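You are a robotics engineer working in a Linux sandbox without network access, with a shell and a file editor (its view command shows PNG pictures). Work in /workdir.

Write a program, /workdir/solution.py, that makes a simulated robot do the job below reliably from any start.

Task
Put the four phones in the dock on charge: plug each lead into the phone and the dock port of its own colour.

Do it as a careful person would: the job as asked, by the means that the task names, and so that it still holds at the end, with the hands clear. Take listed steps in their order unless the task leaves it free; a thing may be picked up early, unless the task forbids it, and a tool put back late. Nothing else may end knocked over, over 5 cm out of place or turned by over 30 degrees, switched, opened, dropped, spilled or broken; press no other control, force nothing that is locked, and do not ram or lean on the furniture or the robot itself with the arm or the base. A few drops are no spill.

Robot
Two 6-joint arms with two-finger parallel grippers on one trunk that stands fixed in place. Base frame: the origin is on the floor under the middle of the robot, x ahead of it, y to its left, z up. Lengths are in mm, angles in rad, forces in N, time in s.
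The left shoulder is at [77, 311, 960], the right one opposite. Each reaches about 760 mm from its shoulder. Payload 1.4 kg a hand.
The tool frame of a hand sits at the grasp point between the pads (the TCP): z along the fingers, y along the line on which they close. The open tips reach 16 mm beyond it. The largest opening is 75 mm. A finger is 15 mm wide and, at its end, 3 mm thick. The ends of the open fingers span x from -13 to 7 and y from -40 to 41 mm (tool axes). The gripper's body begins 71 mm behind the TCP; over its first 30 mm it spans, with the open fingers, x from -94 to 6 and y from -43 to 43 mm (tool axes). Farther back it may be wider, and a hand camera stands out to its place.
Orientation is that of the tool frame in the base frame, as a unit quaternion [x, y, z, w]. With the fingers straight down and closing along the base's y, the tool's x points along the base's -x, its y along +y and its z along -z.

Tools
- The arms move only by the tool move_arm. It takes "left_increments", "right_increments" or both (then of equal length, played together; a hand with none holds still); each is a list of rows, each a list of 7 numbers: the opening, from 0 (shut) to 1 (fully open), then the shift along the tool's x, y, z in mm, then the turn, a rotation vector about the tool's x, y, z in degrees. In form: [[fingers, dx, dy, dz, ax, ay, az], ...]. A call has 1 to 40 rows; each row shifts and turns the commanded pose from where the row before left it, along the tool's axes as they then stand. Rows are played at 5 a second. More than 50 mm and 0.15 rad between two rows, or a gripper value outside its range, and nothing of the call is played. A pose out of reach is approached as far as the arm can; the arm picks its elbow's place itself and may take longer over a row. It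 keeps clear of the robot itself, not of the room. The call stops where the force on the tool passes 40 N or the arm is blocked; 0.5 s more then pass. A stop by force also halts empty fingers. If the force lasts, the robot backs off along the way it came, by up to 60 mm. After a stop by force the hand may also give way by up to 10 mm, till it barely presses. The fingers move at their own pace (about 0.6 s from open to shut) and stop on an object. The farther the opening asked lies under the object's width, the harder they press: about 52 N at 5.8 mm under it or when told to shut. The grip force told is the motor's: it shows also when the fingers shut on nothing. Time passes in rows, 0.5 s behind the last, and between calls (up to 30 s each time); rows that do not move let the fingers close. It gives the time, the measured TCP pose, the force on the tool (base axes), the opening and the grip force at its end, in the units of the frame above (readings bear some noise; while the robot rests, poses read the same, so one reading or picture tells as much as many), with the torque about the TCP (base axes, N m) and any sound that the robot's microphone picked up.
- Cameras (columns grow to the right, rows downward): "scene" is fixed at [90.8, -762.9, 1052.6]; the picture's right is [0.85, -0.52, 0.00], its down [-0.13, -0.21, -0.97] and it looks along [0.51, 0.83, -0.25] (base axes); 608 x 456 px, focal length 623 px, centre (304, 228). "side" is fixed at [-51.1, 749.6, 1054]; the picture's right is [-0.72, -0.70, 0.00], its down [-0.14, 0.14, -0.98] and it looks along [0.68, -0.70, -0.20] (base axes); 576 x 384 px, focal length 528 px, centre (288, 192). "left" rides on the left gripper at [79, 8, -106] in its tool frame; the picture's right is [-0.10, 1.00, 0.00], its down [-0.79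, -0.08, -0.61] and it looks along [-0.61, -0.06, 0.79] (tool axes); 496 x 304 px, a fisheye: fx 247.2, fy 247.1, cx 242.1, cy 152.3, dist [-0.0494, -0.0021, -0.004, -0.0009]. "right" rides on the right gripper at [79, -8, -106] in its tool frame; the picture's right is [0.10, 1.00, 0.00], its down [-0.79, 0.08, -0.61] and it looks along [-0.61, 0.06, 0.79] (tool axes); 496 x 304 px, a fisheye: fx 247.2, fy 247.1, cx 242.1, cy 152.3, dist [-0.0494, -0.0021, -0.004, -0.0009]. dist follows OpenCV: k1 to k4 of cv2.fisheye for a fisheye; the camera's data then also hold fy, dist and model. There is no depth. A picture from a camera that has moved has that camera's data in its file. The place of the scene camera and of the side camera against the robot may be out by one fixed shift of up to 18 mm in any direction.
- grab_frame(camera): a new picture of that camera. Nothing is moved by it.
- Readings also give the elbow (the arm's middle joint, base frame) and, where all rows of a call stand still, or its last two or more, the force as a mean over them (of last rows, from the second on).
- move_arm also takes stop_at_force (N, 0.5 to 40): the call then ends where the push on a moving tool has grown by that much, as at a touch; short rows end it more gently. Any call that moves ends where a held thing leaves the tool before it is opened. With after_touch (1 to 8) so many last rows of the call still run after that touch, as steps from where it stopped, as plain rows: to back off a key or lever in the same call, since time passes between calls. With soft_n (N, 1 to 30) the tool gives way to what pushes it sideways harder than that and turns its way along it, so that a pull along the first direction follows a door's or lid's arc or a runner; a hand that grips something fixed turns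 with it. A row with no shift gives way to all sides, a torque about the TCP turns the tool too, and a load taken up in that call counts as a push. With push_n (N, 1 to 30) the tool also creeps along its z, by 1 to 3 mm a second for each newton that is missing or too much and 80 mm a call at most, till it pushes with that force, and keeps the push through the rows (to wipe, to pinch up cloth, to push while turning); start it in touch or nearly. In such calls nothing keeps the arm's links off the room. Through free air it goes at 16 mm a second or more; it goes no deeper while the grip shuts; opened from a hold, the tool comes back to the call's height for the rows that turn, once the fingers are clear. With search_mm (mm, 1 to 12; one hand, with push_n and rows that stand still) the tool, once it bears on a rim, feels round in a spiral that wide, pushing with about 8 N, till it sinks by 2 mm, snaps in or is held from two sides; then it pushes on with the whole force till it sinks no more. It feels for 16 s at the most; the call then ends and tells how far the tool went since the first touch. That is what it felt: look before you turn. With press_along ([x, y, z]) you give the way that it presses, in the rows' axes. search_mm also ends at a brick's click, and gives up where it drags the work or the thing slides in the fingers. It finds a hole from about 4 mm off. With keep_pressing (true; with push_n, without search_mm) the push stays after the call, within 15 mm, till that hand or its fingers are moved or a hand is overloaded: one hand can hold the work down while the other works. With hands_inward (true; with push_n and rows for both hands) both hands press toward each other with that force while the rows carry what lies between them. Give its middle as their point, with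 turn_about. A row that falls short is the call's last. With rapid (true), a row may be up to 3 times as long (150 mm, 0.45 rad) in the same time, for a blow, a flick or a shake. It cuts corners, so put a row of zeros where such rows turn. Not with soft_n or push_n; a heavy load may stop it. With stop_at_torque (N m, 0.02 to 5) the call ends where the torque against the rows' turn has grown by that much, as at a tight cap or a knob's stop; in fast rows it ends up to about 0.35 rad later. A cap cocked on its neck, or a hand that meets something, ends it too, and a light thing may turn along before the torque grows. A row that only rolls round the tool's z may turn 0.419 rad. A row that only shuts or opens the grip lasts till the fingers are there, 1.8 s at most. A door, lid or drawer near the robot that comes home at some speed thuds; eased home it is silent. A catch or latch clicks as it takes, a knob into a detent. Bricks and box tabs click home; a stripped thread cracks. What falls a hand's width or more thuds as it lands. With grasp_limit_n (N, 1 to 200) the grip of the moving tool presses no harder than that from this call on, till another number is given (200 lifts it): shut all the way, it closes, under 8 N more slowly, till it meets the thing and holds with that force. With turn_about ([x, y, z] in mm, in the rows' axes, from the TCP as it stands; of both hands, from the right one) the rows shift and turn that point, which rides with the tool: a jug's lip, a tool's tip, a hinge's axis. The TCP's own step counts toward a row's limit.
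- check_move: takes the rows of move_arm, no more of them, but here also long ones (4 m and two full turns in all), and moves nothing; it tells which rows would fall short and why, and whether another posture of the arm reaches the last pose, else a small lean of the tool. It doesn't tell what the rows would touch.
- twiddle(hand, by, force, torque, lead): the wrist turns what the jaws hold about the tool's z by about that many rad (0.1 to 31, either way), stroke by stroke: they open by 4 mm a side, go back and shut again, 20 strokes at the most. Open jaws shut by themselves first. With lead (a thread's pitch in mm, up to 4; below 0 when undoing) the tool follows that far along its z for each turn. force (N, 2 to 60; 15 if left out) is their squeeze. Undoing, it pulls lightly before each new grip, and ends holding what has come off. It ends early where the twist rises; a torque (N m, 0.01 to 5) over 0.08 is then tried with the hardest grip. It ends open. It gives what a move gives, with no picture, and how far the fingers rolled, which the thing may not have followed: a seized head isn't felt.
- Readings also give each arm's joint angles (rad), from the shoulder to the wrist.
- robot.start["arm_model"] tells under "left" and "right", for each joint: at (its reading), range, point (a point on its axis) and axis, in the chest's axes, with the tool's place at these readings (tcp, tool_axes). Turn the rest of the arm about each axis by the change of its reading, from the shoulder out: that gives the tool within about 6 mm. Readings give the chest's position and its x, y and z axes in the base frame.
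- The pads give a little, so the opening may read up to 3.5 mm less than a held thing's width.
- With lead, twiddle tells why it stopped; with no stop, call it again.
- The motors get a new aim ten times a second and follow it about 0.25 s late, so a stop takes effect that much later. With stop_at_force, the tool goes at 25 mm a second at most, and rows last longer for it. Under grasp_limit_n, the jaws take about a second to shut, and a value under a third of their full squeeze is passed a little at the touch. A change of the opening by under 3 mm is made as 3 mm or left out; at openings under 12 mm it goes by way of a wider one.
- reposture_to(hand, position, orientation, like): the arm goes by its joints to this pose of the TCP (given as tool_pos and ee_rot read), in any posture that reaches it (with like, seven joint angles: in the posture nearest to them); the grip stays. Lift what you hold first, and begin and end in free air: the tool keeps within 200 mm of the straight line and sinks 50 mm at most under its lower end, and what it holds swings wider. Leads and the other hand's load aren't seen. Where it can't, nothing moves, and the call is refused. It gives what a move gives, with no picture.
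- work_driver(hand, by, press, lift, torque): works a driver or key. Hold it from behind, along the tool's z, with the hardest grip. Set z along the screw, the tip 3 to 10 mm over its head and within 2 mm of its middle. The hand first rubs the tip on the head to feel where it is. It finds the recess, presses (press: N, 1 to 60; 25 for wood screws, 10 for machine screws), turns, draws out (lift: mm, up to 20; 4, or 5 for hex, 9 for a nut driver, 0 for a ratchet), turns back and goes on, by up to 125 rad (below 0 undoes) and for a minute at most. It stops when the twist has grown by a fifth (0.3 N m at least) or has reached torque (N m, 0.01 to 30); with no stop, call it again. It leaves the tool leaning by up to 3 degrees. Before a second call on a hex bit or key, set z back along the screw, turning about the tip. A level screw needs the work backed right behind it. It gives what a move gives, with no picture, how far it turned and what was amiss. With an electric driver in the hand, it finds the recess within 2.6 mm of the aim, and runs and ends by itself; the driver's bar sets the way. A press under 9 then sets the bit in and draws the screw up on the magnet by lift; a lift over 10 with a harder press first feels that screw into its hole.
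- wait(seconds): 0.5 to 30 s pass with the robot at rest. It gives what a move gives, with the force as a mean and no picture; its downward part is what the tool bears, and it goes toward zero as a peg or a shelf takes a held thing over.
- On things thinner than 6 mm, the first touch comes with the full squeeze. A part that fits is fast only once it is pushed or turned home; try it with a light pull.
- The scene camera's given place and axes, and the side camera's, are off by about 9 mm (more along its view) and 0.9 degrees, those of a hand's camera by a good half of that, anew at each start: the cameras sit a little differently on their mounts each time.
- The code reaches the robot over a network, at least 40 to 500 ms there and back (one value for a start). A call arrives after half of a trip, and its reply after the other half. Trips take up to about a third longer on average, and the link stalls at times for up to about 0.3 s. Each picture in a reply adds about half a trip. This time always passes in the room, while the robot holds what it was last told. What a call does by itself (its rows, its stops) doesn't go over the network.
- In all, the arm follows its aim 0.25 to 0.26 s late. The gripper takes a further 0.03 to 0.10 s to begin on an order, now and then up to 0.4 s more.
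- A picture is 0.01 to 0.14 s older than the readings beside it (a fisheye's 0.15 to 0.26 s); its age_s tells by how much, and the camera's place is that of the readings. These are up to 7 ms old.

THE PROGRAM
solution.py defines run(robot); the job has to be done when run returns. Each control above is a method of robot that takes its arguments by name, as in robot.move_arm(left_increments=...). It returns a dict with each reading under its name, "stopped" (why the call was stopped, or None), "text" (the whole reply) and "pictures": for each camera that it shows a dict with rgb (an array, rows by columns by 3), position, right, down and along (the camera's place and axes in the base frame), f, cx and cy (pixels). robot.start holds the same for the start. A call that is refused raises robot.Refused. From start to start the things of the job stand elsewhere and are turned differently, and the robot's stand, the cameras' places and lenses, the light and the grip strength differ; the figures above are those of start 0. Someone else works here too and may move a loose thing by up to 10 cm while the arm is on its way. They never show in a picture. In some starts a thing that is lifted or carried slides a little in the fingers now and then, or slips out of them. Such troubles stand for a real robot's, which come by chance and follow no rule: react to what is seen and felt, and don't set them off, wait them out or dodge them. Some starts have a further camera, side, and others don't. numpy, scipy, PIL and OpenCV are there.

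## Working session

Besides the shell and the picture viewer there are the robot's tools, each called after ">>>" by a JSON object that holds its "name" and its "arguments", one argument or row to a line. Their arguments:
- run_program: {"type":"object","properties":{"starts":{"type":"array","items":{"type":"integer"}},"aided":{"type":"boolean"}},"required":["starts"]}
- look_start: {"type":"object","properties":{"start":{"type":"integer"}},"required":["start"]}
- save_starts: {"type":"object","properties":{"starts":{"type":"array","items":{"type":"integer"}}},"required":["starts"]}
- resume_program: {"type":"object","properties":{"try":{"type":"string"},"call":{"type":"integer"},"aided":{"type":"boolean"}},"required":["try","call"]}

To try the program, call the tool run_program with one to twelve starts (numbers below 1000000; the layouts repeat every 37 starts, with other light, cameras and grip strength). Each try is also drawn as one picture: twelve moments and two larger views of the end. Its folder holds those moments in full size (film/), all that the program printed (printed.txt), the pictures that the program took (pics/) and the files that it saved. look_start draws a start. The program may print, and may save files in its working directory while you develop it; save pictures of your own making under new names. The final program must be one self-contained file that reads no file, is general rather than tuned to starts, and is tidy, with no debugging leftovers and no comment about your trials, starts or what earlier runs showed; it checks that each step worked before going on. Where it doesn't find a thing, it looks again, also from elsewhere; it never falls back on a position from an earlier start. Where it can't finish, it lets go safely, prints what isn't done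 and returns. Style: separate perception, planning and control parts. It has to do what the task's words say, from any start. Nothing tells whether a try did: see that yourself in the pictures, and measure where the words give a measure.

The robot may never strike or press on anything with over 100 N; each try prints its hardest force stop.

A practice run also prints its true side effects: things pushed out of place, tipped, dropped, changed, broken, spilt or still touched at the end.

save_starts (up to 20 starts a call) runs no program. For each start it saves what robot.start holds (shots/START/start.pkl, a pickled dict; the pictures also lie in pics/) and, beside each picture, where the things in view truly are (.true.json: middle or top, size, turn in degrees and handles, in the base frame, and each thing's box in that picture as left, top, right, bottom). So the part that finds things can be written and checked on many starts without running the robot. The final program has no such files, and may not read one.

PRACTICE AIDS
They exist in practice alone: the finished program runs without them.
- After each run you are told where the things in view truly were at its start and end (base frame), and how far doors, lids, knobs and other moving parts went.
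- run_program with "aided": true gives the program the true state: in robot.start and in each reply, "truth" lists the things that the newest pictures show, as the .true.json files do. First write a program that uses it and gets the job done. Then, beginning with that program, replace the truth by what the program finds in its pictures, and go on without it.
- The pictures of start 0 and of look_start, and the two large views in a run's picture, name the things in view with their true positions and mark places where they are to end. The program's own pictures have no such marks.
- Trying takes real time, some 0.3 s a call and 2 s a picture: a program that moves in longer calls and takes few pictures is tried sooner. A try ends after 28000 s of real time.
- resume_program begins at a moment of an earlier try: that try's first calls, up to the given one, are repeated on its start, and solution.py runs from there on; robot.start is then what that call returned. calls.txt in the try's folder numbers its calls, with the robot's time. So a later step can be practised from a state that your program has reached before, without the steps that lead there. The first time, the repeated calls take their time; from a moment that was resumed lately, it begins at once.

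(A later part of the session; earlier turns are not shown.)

>>> {"name": "run_program", "arguments": {
  "starts": [337,338,339,340,341,342,343,344,345,346,347,348]
}}

```text
start 337: the program ran to its end; ended at 1523 s after 952 calls; force stops 0; side effects: none; picture: runs/088_start337/film.png
truly, at the start (base frame, mm): yellow lead middle [379.0, 282.0, 722.0]; wide yellow plug middle [443.0, 343.0, 724.0], turned -60.0 degrees; slim yellow plug middle [464.0, 306.0, 724.0], turned -60.0 degrees; purple lead middle [459.0, 269.0, 725.0]; wide purple plug middle [543.0, 299.0, 724.0], turned -87.0 degrees; slim purple plug middle [545.0, 257.0, 724.0], turned -87.0 degrees; green lead middle [395.0, -234.0, 722.0]; wide green plug middle [479.0, -209.0, 724.0], turned -87.0 degrees; slim green plug middle [482.0, -251.0, 724.0], turned -87.0 degrees; orange lead middle [334.0, -331.0, 722.0]; wide orange plug middle [414.0, -293.0, 724.0], turned -79.0 degrees; slim orange plug middle [422.0, -334.0, 724.0], turned -79.0 degrees; purple phone middle [462.0, 58.0, 771.0], turned -99.0 degrees; yellow phone middle [474.0, 139.0, 771.0], turned -99.0 degrees; green phone middle [450.0, -23.0, 771.0], turned -99.0 degrees; charging dock middle [459.0, 17.0, 748.0], turned -99.0 degrees
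truly, at the end (base frame, mm): yellow lead middle [331.0, 182.0, 738.0]; wide yellow plug middle [416.0, 193.0, 742.0], turned -100.0 degrees; slim yellow plug middle [409.0, 154.0, 771.0], turned -101.0 degrees; purple lead middle [320.0, 103.0, 732.0]; wide purple plug middle [401.0, 113.0, 742.0], turned -100.0 degrees; slim purple plug middle [394.0, 73.0, 771.0], turned -100.0 degrees; green lead middle [299.0, -17.0, 737.0]; wide green plug middle [371.0, -49.0, 742.0], turned -101.0 degrees; slim green plug middle [379.0, -10.0, 770.0], turned -100.0 degrees; orange lead middle [285.0, -95.0, 735.0]; wide orange plug middle [357.0, -129.0, 742.0], turned -103.0 degrees; slim orange plug middle [364.0, -90.0, 770.0], turned -100.0 degrees; curing lamp key middle [645.0, 290.0, 784.0], slid to -0.0 (shut 0.0, open 2.0); ultraviolet curing lamp middle [645.0, 330.0, 752.0], turned -90.0 degrees; yellow phone middle [489.0, 138.0, 771.0], turned -101.0 degrees; green circuit board middle [625.0, 180.0, 721.0], turned 85.0 degrees
truly, parts that move: curing lamp key slides from 0 (shut) to 2 (open) mm: -0 at the start, -0 to -0 on the way, -0 at the end
Setback: the wide plug measured 18.0 mm between the fingers.

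start 338: the program ran to its end; ended at 921 s after 685 calls; force stops 0; side effects: none; picture: runs/088_start338/film.png
truly, at the start (base frame, mm): yellow lead middle [327.0, 364.0, 722.0]; wide yellow plug middle [392.0, 423.0, 724.0], turned -61.0 degrees; slim yellow plug middle [413.0, 387.0, 724.0], turned -61.0 degrees; purple lead middle [479.0, 288.0, 722.0]; wide purple plug middle [565.0, 308.0, 724.0], turned -91.0 degrees; slim purple plug middle [564.0, 266.0, 724.0], turned -91.0 degrees; green lead middle [543.0, -187.0, 723.0]; wide green plug middle [622.0, -152.0, 724.0], turned -77.0 degrees; slim green plug middle [632.0, -193.0, 724.0], turned -77.0 degrees; orange lead middle [464.0, -200.0, 722.0]; wide orange plug middle [549.0, -179.0, 724.0], turned -90.0 degrees; slim orange plug middle [550.0, -221.0, 724.0], turned -90.0 degrees; yellow phone middle [490.0, 177.0, 771.0], turned -91.0 degrees; purple phone middle [488.0, 95.0, 771.0], turned -91.0 degrees; green phone middle [485.0, 13.0, 771.0], turned -91.0 degrees; charging dock middle [490.0, 54.0, 748.0], turned -91.0 degrees
truly, at the end (base frame, mm): yellow lead middle [327.0, 197.0, 737.0]; wide yellow plug middle [409.0, 220.0, 742.0], turned -92.0 degrees; slim yellow plug middle [408.0, 180.0, 771.0], turned -92.0 degrees; purple lead middle [326.0, 113.0, 735.0]; wide purple plug middle [407.0, 138.0, 742.0], turned -92.0 degrees; slim purple plug middle [406.0, 98.0, 771.0], turned -91.0 degrees; green lead middle [326.0, -6.0, 740.0]; wide green plug middle [403.0, -26.0, 742.0], turned -92.0 degrees; slim green plug middle [404.0, 14.0, 771.0], turned -91.0 degrees; orange lead middle [323.0, -90.0, 740.0]; wide orange plug middle [401.0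, -108.0, 742.0], turned -92.0 degrees; slim orange plug middle [402.0, -68.0, 771.0], turned -91.0 degrees; yellow phone middle [490.0, 177.0, 771.0], turned -92.0 degrees; curing lamp key middle [645.0, 340.0, 784.0], slid to -0.0 (shut 0.0, open 2.0); ultraviolet curing lamp middle [645.0, 380.0, 752.0], turned -90.0 degrees; microfibre cloth middle [646.0, -277.0, 723.0], its own corners [[715.0, -344.0, 723.0], [711.0, -214.0, 725.0], [581.0, -213.0, 723.0], [585.0, -342.0, 723.0]], 100% lying open
truly, parts that move: curing lamp key slides from 0 (shut) to 2 (open) mm: -0 at the start, -0 to -0 on the way, -0 at the end; new phone battery pull tab turns from -9 (shut) to 180 (open) degrees: -9 at the start, -9 to -9 on the way, -9 at the end

start 339: the program ran to its end; ended at 969 s after 580 calls; force stops 0; side effects: none; picture: runs/088_start339/film.png
truly, at the start (base frame, mm): yellow lead middle [341.0, 428.0, 722.0]; wide yellow plug middle [429.0, 422.0, 724.0], turned -108.0 degrees; slim yellow plug middle [416.0, 381.0, 724.0], turned -108.0 degrees; purple lead middle [308.0, 339.0, 722.0]; wide purple plug middle [395.0, 330.0, 724.0], turned -110.0 degrees; slim purple plug middle [381.0, 290.0, 724.0], turned -110.0 degrees; green lead middle [326.0, -182.0, 722.0]; wide green plug middle [412.0, -164.0, 724.0], turned -92.0 degrees; slim green plug middle [411.0, -206.0, 724.0], turned -92.0 degrees; orange lead middle [448.0, -219.0, 722.0]; wide orange plug middle [511.0, -152.0, 724.0], turned -75.0 degrees; slim orange plug middle [523.0, -193.0, 724.0], turned -75.0 degrees; yellow phone middle [437.0, 192.0, 771.0], turned -89.0 degrees; purple phone middle [439.0, 110.0, 771.0], turned -89.0 degrees; orange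 phone middle [442.0, -54.0, 771.0], turned -89.0 degrees; green phone middle [440.0, 28.0, 771.0], turned -89.0 degrees
truly, at the end (base frame, mm): yellow lead middle [275.0, 204.0, 736.0]; wide yellow plug middle [355.0, 232.0, 742.0], turned -89.0 degrees; slim yellow plug middle [356.0, 191.0, 771.0], turned -89.0 degrees; purple lead middle [277.0, 122.0, 735.0]; wide purple plug middle [356.0, 150.0, 742.0], turned -89.0 degrees; slim purple plug middle [357.0, 110.0, 771.0], turned -89.0 degrees; green lead middle [281.0, 3.0, 741.0]; wide green plug middle [359.0, -14.0, 742.0], turned -89.0 degrees; slim green plug middle [359.0, 26.0, 771.0], turned -89.0 degrees; orange lead middle [282.0, -86.0, 743.0]; wide orange plug middle [361.0, -96.0, 742.0], turned -89.0 degrees; slim orange plug middle [360.0, -56.0, 771.0], turned -89.0 degrees; yellow phone middle [438.0, 193.0, 771.0], turned -89.0 degrees; curing lamp key middle [595.0, 340.0, 784.0], slid to -0.0 (shut 0.0, open 2.0); ultraviolet curing lamp middle [595.0, 380.0, 752.0], turned -90.0 degrees; microfibre cloth middle [596.0, -277.0, 723.0], its own corners [[665.0, -344.0, 723.0], [661.0, -214.0, 725.0], [531.0, -213.0, 723.0], [535.0, -342.0, 723.0]], 100% lying open
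truly, parts that move: curing lamp key slides from 0 (shut) to 2 (open) mm: -0 at the start, -0 to -0 on the way, -0 at the end

start 340: the program ran to its end; ended at 1019 s after 659 calls; force stops 0; side effects: none; picture: runs/088_start340/film.png
truly, at the start (base frame, mm): yellow lead middle [501.0, 459.0, 722.0]; wide yellow plug middle [589.0, 453.0, 724.0], turned -108.0 degrees; slim yellow plug middle [577.0, 413.0, 724.0], turned -108.0 degrees; purple lead middle [427.0, 392.0, 722.0]; wide purple plug middle [514.0, 382.0, 724.0], turned -110.0 degrees; slim purple plug middle [500.0, 342.0, 724.0], turned -110.0 degrees; green lead middle [675.0, -98.0, 722.0]; wide green plug middle [761.0, -78.0, 724.0], turned -91.0 degrees; slim green plug middle [761.0, -120.0, 724.0], turned -91.0 degrees; orange lead middle [455.0, -267.0, 722.0]; wide orange plug middle [522.0, -210.0, 724.0], turned -63.0 degrees; slim orange plug middle [541.0, -247.0, 724.0], turned -63.0 degrees; yellow phone middle [562.0, 242.0, 771.0], turned -87.0 degrees; purple phone middle [566.0, 160.0, 771.0], turned -87.0 degrees; charging dock middle [571.0, 119.0, 748.0], turned -87.0 degrees; green phone middle [570.0, 78.0, 771.0], turned -87.0 degrees
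truly, at the end (base frame, mm): yellow lead middle [399.0, 247.0, 735.0]; wide yellow plug middle [478.0, 279.0, 742.0], turned -87.0 degrees; slim yellow plug middle [480.0, 237.0, 771.0], turned -87.0 degrees; purple lead middle [404.0, 165.0, 734.0]; wide purple plug middle [482.0, 197.0, 742.0], turned -87.0 degrees; slim purple plug middle [485.0, 156.0, 771.0], turned -87.0 degrees; green lead middle [412.0, 50.0, 739.0]; wide green plug middle [491.0, 33.0, 742.0], turned -87.0 degrees; slim green plug middle [489.0, 74.0, 771.0], turned -87.0 degrees; orange lead middle [416.0, -33.0, 740.0]; wide orange plug middle [495.0, -49.0, 742.0], turned -87.0 degrees; slim orange plug middle [493.0, -8.0, 771.0], turned -87.0 degrees; yellow phone middle [563.0, 242.0, 771.0], turned -87.0 degrees; curing lamp key middle [745.0, 390.0, 784.0], slid to -0.0 (shut 0.0, open 2.0); ultraviolet curing lamp middle [745.0, 430.0, 752.0], turned -90.0 degrees; microfibre cloth middle [746.0, -227.0, 723.0], its own corners [[815.0, -294.0, 723.0], [811.0, -164.0, 725.0], [681.0, -163.0, 723.0], [685.0, -292.0, 723.0]], 100% lying open
truly, parts that move: curing lamp key slides from 0 (shut) to 2 (open) mm: -0 at the start, -0 to -0 on the way, -0 at the end

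start 341: the program ran to its end; ended at 1070 s after 656 calls; force stops 0; side effects: none; picture: runs/088_start341/film.png
truly, at the start (base frame, mm): yellow lead middle [391.0, 366.0, 722.0]; wide yellow plug middle [469.0, 405.0, 724.0], turned -77.0 degrees; slim yellow plug middle [479.0, 365.0, 724.0], turned -78.0 degrees; purple lead middle [465.0, 314.0, 722.0]; wide purple plug middle [553.0, 307.0, 724.0], turned -108.0 degrees; slim purple plug middle [540.0, 267.0, 724.0], turned -108.0 degrees; green lead middle [541.0, -241.0, 726.0]; wide green plug middle [614.0, -191.0, 724.0], turned -70.0 degrees; slim green plug middle [629.0, -231.0, 724.0], turned -70.0 degrees; orange lead middle [461.0, -240.0, 722.0]; wide orange plug middle [546.0, -264.0, 724.0], turned -119.0 degrees; slim orange plug middle [526.0, -301.0, 724.0], turned -119.0 degrees; yellow phone middle [494.0, 144.0, 771.0], turned -95.0 degrees; orange phone middle [471.0, -101.0, 771.0], turned -95.0 degrees; green phone middle [479.0, -19.0, 771.0], turned -95.0 degrees; purple phone middle [486.0, 63.0, 771.0], turned -95.0 degrees
truly, at the end (base frame, mm): yellow lead middle [333.0, 174.0, 738.0]; wide yellow plug middle [416.0, 193.0, 742.0], turned -95.0 degrees; slim yellow plug middle [413.0, 152.0, 771.0], turned -95.0 degrees; purple lead middle [326.0, 93.0, 736.0]; wide purple plug middle [409.0, 111.0, 742.0], turned -95.0 degrees; slim purple plug middle [405.0, 71.0, 771.0], turned -95.0 degrees; green lead middle [317.0, -34.0, 742.0]; wide green plug middle [393.0, -52.0, 742.0], turned -96.0 degrees; slim green plug middle [397.0, -13.0, 771.0], turned -95.0 degrees; orange lead middle [310.0, -109.0, 739.0]; wide orange plug middle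 [386.0, -134.0, 742.0], turned -96.0 degrees; slim orange plug middle [390.0, -94.0, 771.0], turned -95.0 degrees; curing lamp key middle [645.0, 290.0, 784.0], slid to -0.0 (shut 0.0, open 2.0); ultraviolet curing lamp middle [645.0, 330.0, 752.0], turned -90.0 degrees; yellow phone middle [495.0, 144.0, 771.0], turned -95.0 degrees; orange phone middle [472.0, -101.0, 771.0], turned -95.0 degrees
truly, parts that move: curing lamp key slides from 0 (shut) to 2 (open) mm: -0 at the start, -0 to -0 on the way, -0 at the end

start 342: the program ran to its end; ended at 957 s after 708 calls; force stops 0; side effects: none; picture: runs/088_start342/film.png
truly, at the start (base frame, mm): yellow lead middle [468.0, 382.0, 722.0]; wide yellow plug middle [544.0, 425.0, 724.0], turned -74.0 degrees; slim yellow plug middle [556.0, 385.0, 724.0], turned -74.0 degrees; purple lead middle [388.0, 310.0, 722.0]; wide purple plug middle [476.0, 307.0, 724.0], turned -106.0 degrees; slim purple plug middle [465.0, 267.0, 724.0], turned -106.0 degrees; green lead middle [461.0, -181.0, 722.0]; wide green plug middle [548.0, -166.0, 724.0], turned -94.0 degrees; slim green plug middle [545.0, -208.0, 724.0], turned -94.0 degrees; orange lead middle [360.0, -283.0, 722.0]; wide orange plug middle [441.0, -247.0, 724.0], turned -80.0 degrees; slim orange plug middle [449.0, -288.0, 724.0], turned -80.0 degrees; yellow phone middle [514.0, 168.0, 771.0], turned -90.0 degrees; purple phone middle [513.0, 86.0, 771.0], turned -90.0 degrees; charging dock middle [516.0, 45.0, 748.0], turned -90.0 degrees; orange phone middle [512.0, -78.0, 771.0], turned -90.0 degrees
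truly, at the end (base frame, mm): yellow lead middle [350.0, 184.0, 739.0]; wide yellow plug middle [432.0, 210.0, 742.0], turned -90.0 degrees; slim yellow plug middle [432.0, 169.0, 771.0], turned -90.0 degrees; purple lead middle [350.0, 103.0, 739.0]; wide purple plug middle [431.0, 128.0, 742.0], turned -90.0 degrees; slim purple plug middle [431.0, 88.0, 771.0], turned -90.0 degrees; green lead middle [365.0, -51.0, 746.0]; wide green plug middle [429.0, -35.0, 742.0], turned -94.0 degrees; slim green plug middle [431.0, 4.0, 771.0], turned -90.0 degrees; orange lead middle [351.0, -102.0, 742.0]; wide orange plug middle [429.0, -118.0, 742.0], turned -91.0 degrees; slim orange plug middle [430.0, -78.0, 771.0], turned -90.0 degrees; curing lamp key middle [645.0, 340.0, 784.0], slid to -0.0 (shut 0.0, open 2.0); ultraviolet curing lamp middle [645.0, 380.0, 752.0], turned -90.0 degrees; yellow phone middle [514.0, 169.0, 771.0], turned -90.0 degrees; microfibre cloth middle [646.0, -277.0, 723.0], its own corners [[715.0, -344.0, 723.0], [711.0, -214.0, 725.0], [581.0, -213.0, 723.0], [585.0, -342.0, 723.0]], 100% lying open
truly, parts that move: curing lamp key slides from 0 (shut) to 2 (open) mm: -0 at the start, -0 to -0 on the way, -0 at the end

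start 343: the program ran to its end; ended at 1099 s after 639 calls; force stops 0; side effects: none; picture: runs/088_start343/film.png
truly, at the start (base frame, mm): yellow lead middle [439.0, 392.0, 722.0]; wide yellow plug middle [527.0, 392.0, 724.0], turned -104.0 degrees; slim yellow plug middle [517.0, 351.0, 724.0], turned -104.0 degrees; purple lead middle [445.0, 279.0, 722.0]; wide purple plug middle [531.0, 293.0, 724.0], turned -94.0 degrees; slim purple plug middle [529.0, 251.0, 724.0], turned -94.0 degrees; green lead middle [424.0, -238.0, 722.0]; wide green plug middle [509.0, -215.0, 724.0], turned -88.0 degrees; slim green plug middle [511.0, -257.0, 724.0], turned -88.0 degrees; orange lead middle [457.0, -323.0, 722.0]; wide orange plug middle [542.0, -300.0, 724.0], turned -89.0 degrees; slim orange plug middle [543.0, -342.0, 724.0], turned -89.0 degrees; orange phone middle [501.0, -126.0, 771.0], turned -88.0 degrees; green phone middle [498.0, -44.0, 771.0], turned -88.0 degrees; charging dock middle [500.0, -3.0, 748.0], turned -88.0 degrees; purple phone middle [496.0, 38.0, 771.0], turned -88.0 degrees
truly, at the end (base frame, mm): yellow lead middle [330.0, 129.0, 736.0]; wide yellow plug middle [410.0, 159.0, 742.0], turned -88.0 degrees; slim yellow plug middle [412.0, 118.0, 771.0], turned -88.0 degrees; purple lead middle [332.0, 49.0, 737.0]; wide purple plug middle [413.0, 77.0, 742.0], turned -88.0 degrees; slim purple plug middle [414.0, 36.0, 771.0], turned -88.0 degrees; green lead middle [341.0, -85.0, 743.0]; wide green plug middle [418.0, -88.0, 742.0], turned -89.0 degrees; slim green plug middle [417.0, -48.0, 771.0], turned -88.0 degrees; orange lead middle [342.0, -157.0, 742.0]; wide orange plug middle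 [420.0, -170.0, 742.0], turned -89.0 degrees; slim orange plug middle [419.0, -129.0, 771.0], turned -88.0 degrees; orange phone middle [502.0, -126.0, 771.0], turned -88.0 degrees; yellow phone middle [494.0, 120.0, 771.0], turned -88.0 degrees; curing lamp key middle [645.0, 290.0, 784.0], slid to -0.0 (shut 0.0, open 2.0); ultraviolet curing lamp middle [645.0, 330.0, 752.0], turned -90.0 degrees
truly, parts that move: curing lamp key slides from 0 (shut) to 2 (open) mm: -0 at the start, -0 to -0 on the way, -0 at the end

start 344: the program ran to its end; ended at 944 s after 638 calls; force stops 0; side effects: none; picture: runs/088_start344/film.png
truly, at the start (base frame, mm): yellow lead middle [355.0, 371.0, 722.0]; wide yellow plug middle [443.0, 375.0, 724.0], turned -101.0 degrees; slim yellow plug middle [435.0, 333.0, 724.0], turned -101.0 degrees; purple lead middle [360.0, 288.0, 722.0]; wide purple plug middle [448.0, 296.0, 724.0], turned -99.0 degrees; slim purple plug middle [442.0, 255.0, 724.0], turned -99.0 degrees; green lead middle [376.0, -296.0, 723.0]; wide green plug middle [442.0, -233.0, 724.0], turned -60.0 degrees; slim green plug middle [452.0, -264.0, 725.0], turned -48.0 degrees; orange lead middle [442.0, -337.0, 724.0]; wide orange plug middle [530.0, -329.0, 724.0], turned -98.0 degrees; slim orange plug middle [523.0, -371.0, 724.0], turned -99.0 degrees; orange phone middle [505.0, -117.0, 771.0], turned -82.0 degrees; green phone middle [494.0, -36.0, 771.0], turned -82.0 degrees; charging dock middle [491.0, 5.0, 748.0], turned -82.0 degrees; purple phone middle [482.0, 45.0, 771.0], turned -82.0 degrees
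truly, at the end (base frame, mm): yellow lead middle [308.0, 119.0, 734.0]; wide yellow plug middle [383.0, 156.0, 742.0], turned -82.0 degrees; slim yellow plug middle [388.0, 116.0, 771.0], turned -83.0 degrees; purple lead middle [319.0, 37.0, 735.0]; wide purple plug middle [395.0, 74.0, 742.0], turned -82.0 degrees; slim purple plug middle [401.0, 34.0, 771.0], turned -81.0 degrees; green lead middle [367.0, -118.0, 751.0]; wide green plug middle [419.0, -88.0, 742.0], turned -82.0 degrees; slim green plug middle [413.0, -49.0, 771.0], turned -81.0 degrees; orange lead middle [349.0, -159.0, 743.0]; wide orange plug middle [431.0, -169.0, 742.0], turned -82.0 degrees; slim orange plug middle [425.0, -129.0, 771.0], turned -82.0 degrees; orange phone middle [506.0, -117.0, 771.0], turned -82.0 degrees; microfibre cloth middle [646.0, -327.0, 723.0], its own corners [[715.0, -394.0, 723.0], [711.0, -264.0, 725.0], [581.0, -263.0, 723.0], [585.0, -392.0, 723.0]], 100% lying open; yellow phone middle [470.0, 127.0, 771.0], turned -83.0 degrees; ultraviolet curing lamp middle [645.0, 330.0, 752.0], turned -90.0 degrees
truly, parts that move: curing lamp key slides from 0 (shut) to 2 (open) mm: -0 at the start, -0 to -0 on the way, -0 at the end

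start 345: the program ran to its end; ended at 896 s after 631 calls; force stops 0; side effects: none; picture: runs/088_start345/film.png
truly, at the start (base frame, mm): yellow lead middle [420.0, 440.0, 722.0]; wide yellow plug middle [506.0, 459.0, 724.0], turned -91.0 degrees; slim yellow plug middle [505.0, 417.0, 724.0], turned -91.0 degrees; purple lead middle [389.0, 298.0, 722.0]; wide purple plug middle [476.0, 309.0, 724.0], turned -96.0 degrees; slim purple plug middle [472.0, 268.0, 724.0], turned -96.0 degrees; green lead middle [438.0, -190.0, 722.0]; wide green plug middle [525.0, -174.0, 724.0], turned -93.0 degrees; slim green plug middle [523.0, -216.0, 724.0], turned -93.0 degrees; orange lead middle [404.0, -342.0, 722.0]; wide orange plug middle [480.0, -298.0, 724.0], turned -74.0 degrees; slim orange plug middle [492.0, -338.0, 724.0], turned -74.0 degrees; yellow phone middle [488.0, 179.0, 771.0], turned -89.0 degrees; purple phone middle [490.0, 97.0, 771.0], turned -89.0 degrees; charging dock middle [494.0, 56.0, 748.0], turned -89.0 degrees; green phone middle [492.0, 15.0, 771.0], turned -89.0 degrees
truly, at the end (base frame, mm): yellow lead middle [326.0, 190.0, 736.0]; wide yellow plug middle [406.0, 218.0, 742.0], turned -89.0 degrees; slim yellow plug middle [407.0, 177.0, 771.0], turned -89.0 degrees; purple lead middle [328.0, 108.0, 736.0]; wide purple plug middle [407.0, 136.0, 742.0], turned -89.0 degrees; slim purple plug middle [409.0, 95.0, 771.0], turned -89.0 degrees; green lead middle [332.0, -14.0, 741.0]; wide green plug middle [411.0, -28.0, 742.0], turned -89.0 degrees; slim green plug middle [410.0, 12.0, 771.0], turned -89.0 degrees; orange lead middle [334.0, -95.0, 742.0]; wide orange plug middle [413.0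, -110.0, 742.0], turned -89.0 degrees; slim orange plug middle [412.0, -69.0, 771.0], turned -89.0 degrees; yellow phone middle [489.0, 179.0, 771.0], turned -89.0 degrees; curing lamp key middle [645.0, 340.0, 784.0], slid to -0.0 (shut 0.0, open 2.0); ultraviolet curing lamp middle [645.0, 380.0, 752.0], turned -90.0 degrees; microfibre cloth middle [646.0, -277.0, 723.0], its own corners [[715.0, -344.0, 723.0], [711.0, -214.0, 725.0], [581.0, -213.0, 723.0], [585.0, -342.0, 723.0]], 100% lying open
truly, parts that move: curing lamp key slides from 0 (shut) to 2 (open) mm: -0 at the start, -0 to -0 on the way, -0 at the end

start 346: the program ran to its end; ended at 879 s after 610 calls; force stops 0; side effects: none; picture: runs/088_start346/film.png
truly, at the start (base frame, mm): yellow lead middle [453.0, 425.0, 722.0]; wide yellow plug middle [510.0, 492.0, 724.0], turned -54.0 degrees; slim yellow plug middle [535.0, 458.0, 724.0], turned -54.0 degrees; purple lead middle [411.0, 358.0, 722.0]; wide purple plug middle [497.0, 377.0, 724.0], turned -90.0 degrees; slim purple plug middle [496.0, 335.0, 724.0], turned -92.0 degrees; green lead middle [343.0, -140.0, 722.0]; wide green plug middle [429.0, -122.0, 724.0], turned -92.0 degrees; slim green plug middle [428.0, -164.0, 724.0], turned -92.0 degrees; orange lead middle [546.0, -125.0, 722.0]; wide orange plug middle [624.0, -84.0, 724.0], turned -76.0 degrees; slim orange plug middle [634.0, -125.0, 724.0], turned -76.0 degrees; yellow phone middle [499.0, 234.0, 771.0], turned -94.0 degrees; purple phone middle [494.0, 152.0, 771.0], turned -94.0 degrees; green phone middle [488.0, 70.0, 771.0], turned -94.0 degrees; charging dock middle [494.0, 111.0, 748.0], turned -94.0 degrees
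truly, at the end (base frame, mm): yellow lead middle [337.0, 260.0, 738.0]; wide yellow plug middle [421.0, 281.0, 742.0], turned -94.0 degrees; slim yellow plug middle [418.0, 240.0, 771.0], turned -94.0 degrees; purple lead middle [332.0, 182.0, 737.0]; wide purple plug middle [415.0, 199.0, 742.0], turned -94.0 degrees; slim purple plug middle [412.0, 159.0, 771.0], turned -93.0 degrees; green lead middle [327.0, 58.0, 741.0]; wide green plug middle [404.0, 35.0, 742.0], turned -94.0 degrees; slim green plug middle [407.0, 76.0, 771.0], turned -94.0 degrees; orange lead middle [321.0, -27.0, 740.0]; wide orange plug middle [398.0, -47.0, 742.0], turned -94.0 degrees; slim orange plug middle [401.0, -7.0, 771.0], turned -94.0 degrees; curing lamp key middle [645.0, 390.0, 784.0], slid to -0.0 (shut 0.0, open 2.0); ultraviolet curing lamp middle [645.0, 430.0, 752.0], turned -90.0 degrees; yellow phone middle [500.0, 234.0, 771.0], turned -94.0 degrees; green circuit board middle [625.0, 280.0, 721.0], turned 85.0 degrees
truly, parts that move: curing lamp key slides from 0 (shut) to 2 (open) mm: -0 at the start, -0 to -0 on the way, -0 at the end

start 347: the program ran to its end; ended at 2170 s after 1321 calls; force stops 0; side effects: none; picture: runs/088_start347/film.png
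truly, at the start (base frame, mm): yellow lead middle [356.0, 498.0, 722.0]; wide yellow plug middle [418.0, 560.0, 724.0], turned -59.0 degrees; slim yellow plug middle [440.0, 524.0, 724.0], turned -59.0 degrees; purple lead middle [415.0, 446.0, 722.0]; wide purple plug middle [499.0, 473.0, 724.0], turned -86.0 degrees; slim purple plug middle [502.0, 431.0, 724.0], turned -86.0 degrees; green lead middle [463.0, -69.0, 722.0]; wide green plug middle [545.0, -31.0, 724.0], turned -86.0 degrees; slim green plug middle [548.0, -73.0, 724.0], turned -86.0 degrees; orange lead middle [350.0, -202.0, 722.0]; wide orange plug middle [418.0, -146.0, 724.0], turned -64.0 degrees; slim orange plug middle [437.0, -183.0, 724.0], turned -64.0 degrees; yellow phone middle [427.0, 268.0, 771.0], turned -91.0 degrees; purple phone middle [425.0, 186.0, 771.0], turned -91.0 degrees; orange phone middle [420.0, 22.0, 771.0], turned -91.0 degrees; green phone middle [422.0, 104.0, 771.0], turned -91.0 degrees
truly, at the end (base frame, mm): yellow lead middle [285.0, 289.0, 738.0]; wide yellow plug middle [365.0, 317.0, 742.0], turned -89.0 degrees; slim yellow plug middle [368.0, 276.0, 771.0], turned -87.0 degrees; purple lead middle [289.0, 206.0, 738.0]; wide purple plug middle [369.0, 236.0, 742.0], turned -88.0 degrees; slim purple plug middle [371.0, 195.0, 771.0], turned -88.0 degrees; green lead middle [356.0, 10.0, 738.0]; wide green plug middle [320.0, -119.0, 724.0], turned 176.0 degrees; slim green plug middle [374.0, 109.0, 771.0], turned -81.0 degrees; orange lead middle [301.0, -1.0, 741.0]; wide orange plug middle [380.0, -11.0, 742.0], turned -88.0 degrees; slim orange plug middle [378.0, 29.0, 770.0], turned -87.0 degrees; yellow phone middle [450.0, 279.0,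 771.0], turned -88.0 degrees; curing lamp key middle [595.0, 440.0, 784.0], slid to -0.0 (shut 0.0, open 2.0); ultraviolet curing lamp middle [595.0, 480.0, 752.0], turned -90.0 degrees; teal phone middle [615.0, -340.0, 724.0], turned 86.0 degrees
truly, parts that move: curing lamp key slides from 0 (shut) to 2 (open) mm: -0 at the start, -0 to -0 on the way, -0 at the end
Setback: the right arm was held up.
Not done: the wide plug of the green lead is not in its port.

start 348: the program ran to its end; ended at 1326 s after 999 calls; force stops 0; side effects: none; picture: runs/088_start348/film.png
truly, at the start (base frame, mm): yellow lead middle [374.0, 391.0, 722.0]; wide yellow plug middle [443.0, 445.0, 724.0], turned -66.0 degrees; slim yellow plug middle [461.0, 407.0, 724.0], turned -66.0 degrees; purple lead middle [339.0, 300.0, 722.0]; wide purple plug middle [419.0, 336.0, 724.0], turned -80.0 degrees; slim purple plug middle [427.0, 295.0, 724.0], turned -80.0 degrees; green lead middle [479.0, -146.0, 722.0]; wide green plug middle [567.0, -138.0, 724.0], turned -99.0 degrees; slim green plug middle [561.0, -180.0, 724.0], turned -99.0 degrees; orange lead middle [358.0, -246.0, 722.0]; wide orange plug middle [443.0, -269.0, 724.0], turned -119.0 degrees; slim orange plug middle [422.0, -306.0, 724.0], turned -119.0 degrees; yellow phone middle [414.0, 170.0, 771.0], turned -90.0 degrees; orange phone middle [414.0, -75.0, 772.0], turned -90.0 degrees; purple phone middle [414.0, 88.0, 771.0], turned -90.0 degrees; green phone middle [414.0, 6.0, 772.0], turned -90.0 degrees
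truly, at the end (base frame, mm): yellow lead middle [283.0, 214.0, 737.0]; wide yellow plug middle [365.0, 237.0, 742.0], turned -92.0 degrees; slim yellow plug middle [364.0, 196.0, 771.0], turned -92.0 degrees; purple lead middle [281.0, 139.0, 737.0]; wide purple plug middle [362.0, 155.0, 742.0], turned -92.0 degrees; slim purple plug middle [361.0, 113.0, 771.0], turned -91.0 degrees; green lead middle [291.0, -22.0, 748.0]; wide green plug middle [357.0, -8.0, 742.0], turned -95.0 degrees; slim green plug middle [359.0, 31.0, 771.0], turned -92.0 degrees; orange lead middle [278.0, -72.0, 741.0]; wide orange plug middle [355.0, -91.0, 742.0], turned -92.0 degrees; slim orange plug middle [357.0, -51.0, 771.0], turned -91.0 degrees; yellow phone middle [446.0, 193.0, 771.0], turned -92.0 degrees; curing lamp key middle [595.0, 340.0, 784.0], slid to -0.0 (shut 0.0, open 2.0); ultraviolet curing lamp middle [595.0, 380.0, 752.0], turned -90.0 degrees; microfibre cloth middle [596.0, -277.0, 723.0], its own corners [[665.0, -344.0, 723.0], [661.0, -214.0, 725.0], [531.0, -213.0, 723.0], [535.0, -342.0, 723.0]], 100% lying open
truly, parts that move: curing lamp key slides from 0 (shut) to 2 (open) mm: -0 at the start, -0 to -0 on the way, -0 at the end
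Setback: the right arm was held up.
```

View /workdir/runs/088_start347/film.png

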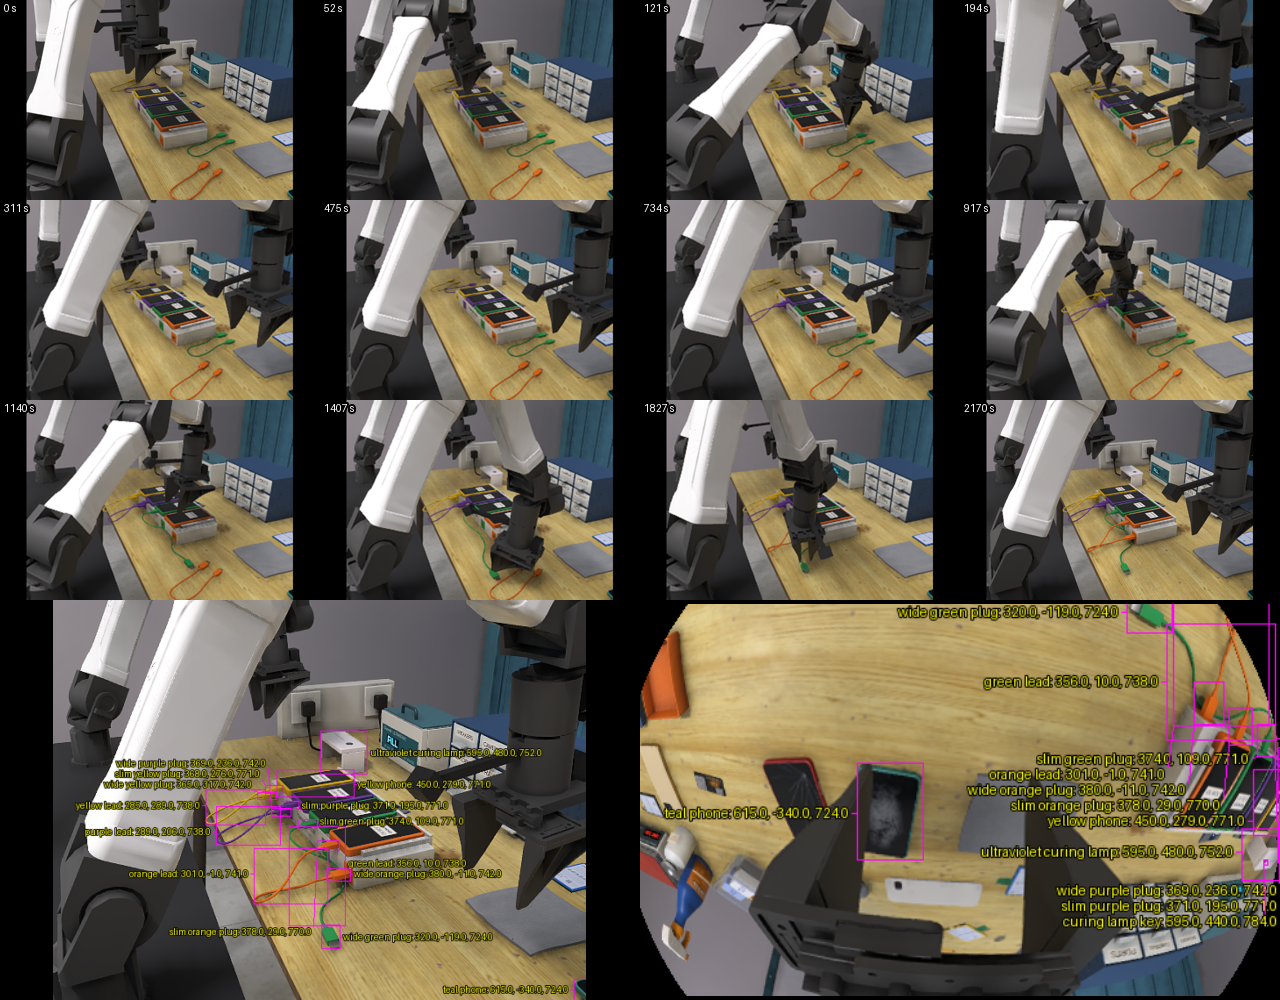

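```bash
cd /workdir; ls runs/088_start347; cat runs/088_start347/printed.txt; head -5 runs/088_start347/calls.txt | cut -c1-250; ls runs/088_start347/pics | wc -l; cat dev/ps.py; cat dev/res_raw.sh; cat dev/raw.py
```

```text
calls.txt
film
film.png
pics
printed.txt
solution.py
Setback: the right arm was held up.
Not done: the wide plug of the green lead is not in its port.
1 0.3 s check_move
2 4.9 s move_arm
3 5.3 s check_move
4 8.1 s move_arm
5 8.5 s grab_frame
440
"""ps.py out cols scale RUN side from to [@crop]: sheet of a run's own pictures"""
import sys,glob,cv2,numpy as np,os
out,cols,k,run,side=sys.argv[1],int(sys.argv[2]),float(sys.argv[3]),sys.argv[4],sys.argv[5]
args=sys.argv[6:]; crop=(0,0,496,304)
if args[-1][0]=='@': crop=tuple(map(int,args.pop()[1:].split(',')))
fs=sorted(glob.glob(f'../runs/{run}/pics/*_{side}.png'),key=lambda f:int(os.path.basename(f).split('_')[0]))
num=lambda f:int(os.path.basename(f).split('_')[0])
fs=[f for f in fs if (num(f) in map(int,args[0].split(',')) if len(args)==1 else int(args[0])<=num(f)<=int(args[1]))]
ims=[]
for f in fs:
    im=cv2.imread(f)[crop[1]:crop[3],crop[0]:crop[2]]
    im=cv2.resize((255*(im/255)**.8).astype(np.uint8),None,fx=k,fy=k,interpolation=cv2.INTER_CUBIC if k>1 else cv2.INTER_AREA)
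    cv2.putText(im,str(num(f)),(3,14),0,.5,(0,0,255),2); ims.append(im)
while len(ims)%cols: ims.append(0*ims[0])
cv2.imwrite('/workdir/v/'+out,np.vstack([np.hstack(ims[i:i+cols]) for i in range(0,len(ims),cols)])); print(len(fs))
#!/bin/bash
# res_raw.sh START "plugged list" "stmt": resume from a try that has no frozen job
cat > /workdir/solution.py <<X
import sys; sys.path.insert(0,'/workdir/dev')
from harness import *
def run(robot):
    now=robot.start
    robot=Spy(robot); instrument()
    robot.start=pickle.load(open('/workdir/shots/$1/start.pkl','rb'))
    job=Job(robot)
    try:
        for a in (job.left,job.right): a.note(now); a.command=a.read; a.adrift=True; a.anchor()
        job.plugged=set($2); job.dock.occupied=set(job.plugged); job.dock.latched=set(job.plugged)
        job.find_dock()
        $3
    except Exception: P(traceback.format_exc())
    P('time',time.time()-robot.t0)
X
"""raw.py RUN out cols scale picnumbers...: sheet of the plain pictures of a run"""
import cv2,glob,sys
from dbg import grid,np
run,out,cols,k=sys.argv[1],sys.argv[2],int(sys.argv[3]),float(sys.argv[4])
fs=glob.glob(f'/workdir/runs/{run}/pics/*.png'); ims=[]
for n in sys.argv[5:]:
    f=min(fs,key=lambda f:abs(int(f.split('/')[-1].split('_')[0])-int(n)))
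    im=cv2.resize((255*(cv2.imread(f)/255)**.7).astype(np.uint8),None,fx=k,fy=k,interpolation=cv2.INTER_CUBIC); cv2.putText(im,f.split('/')[-1][:-4],(3,16),0,.55,(0,0,255),2); ims.append(im)
cv2.imwrite('/workdir/v/'+out,grid(ims,cols))
```

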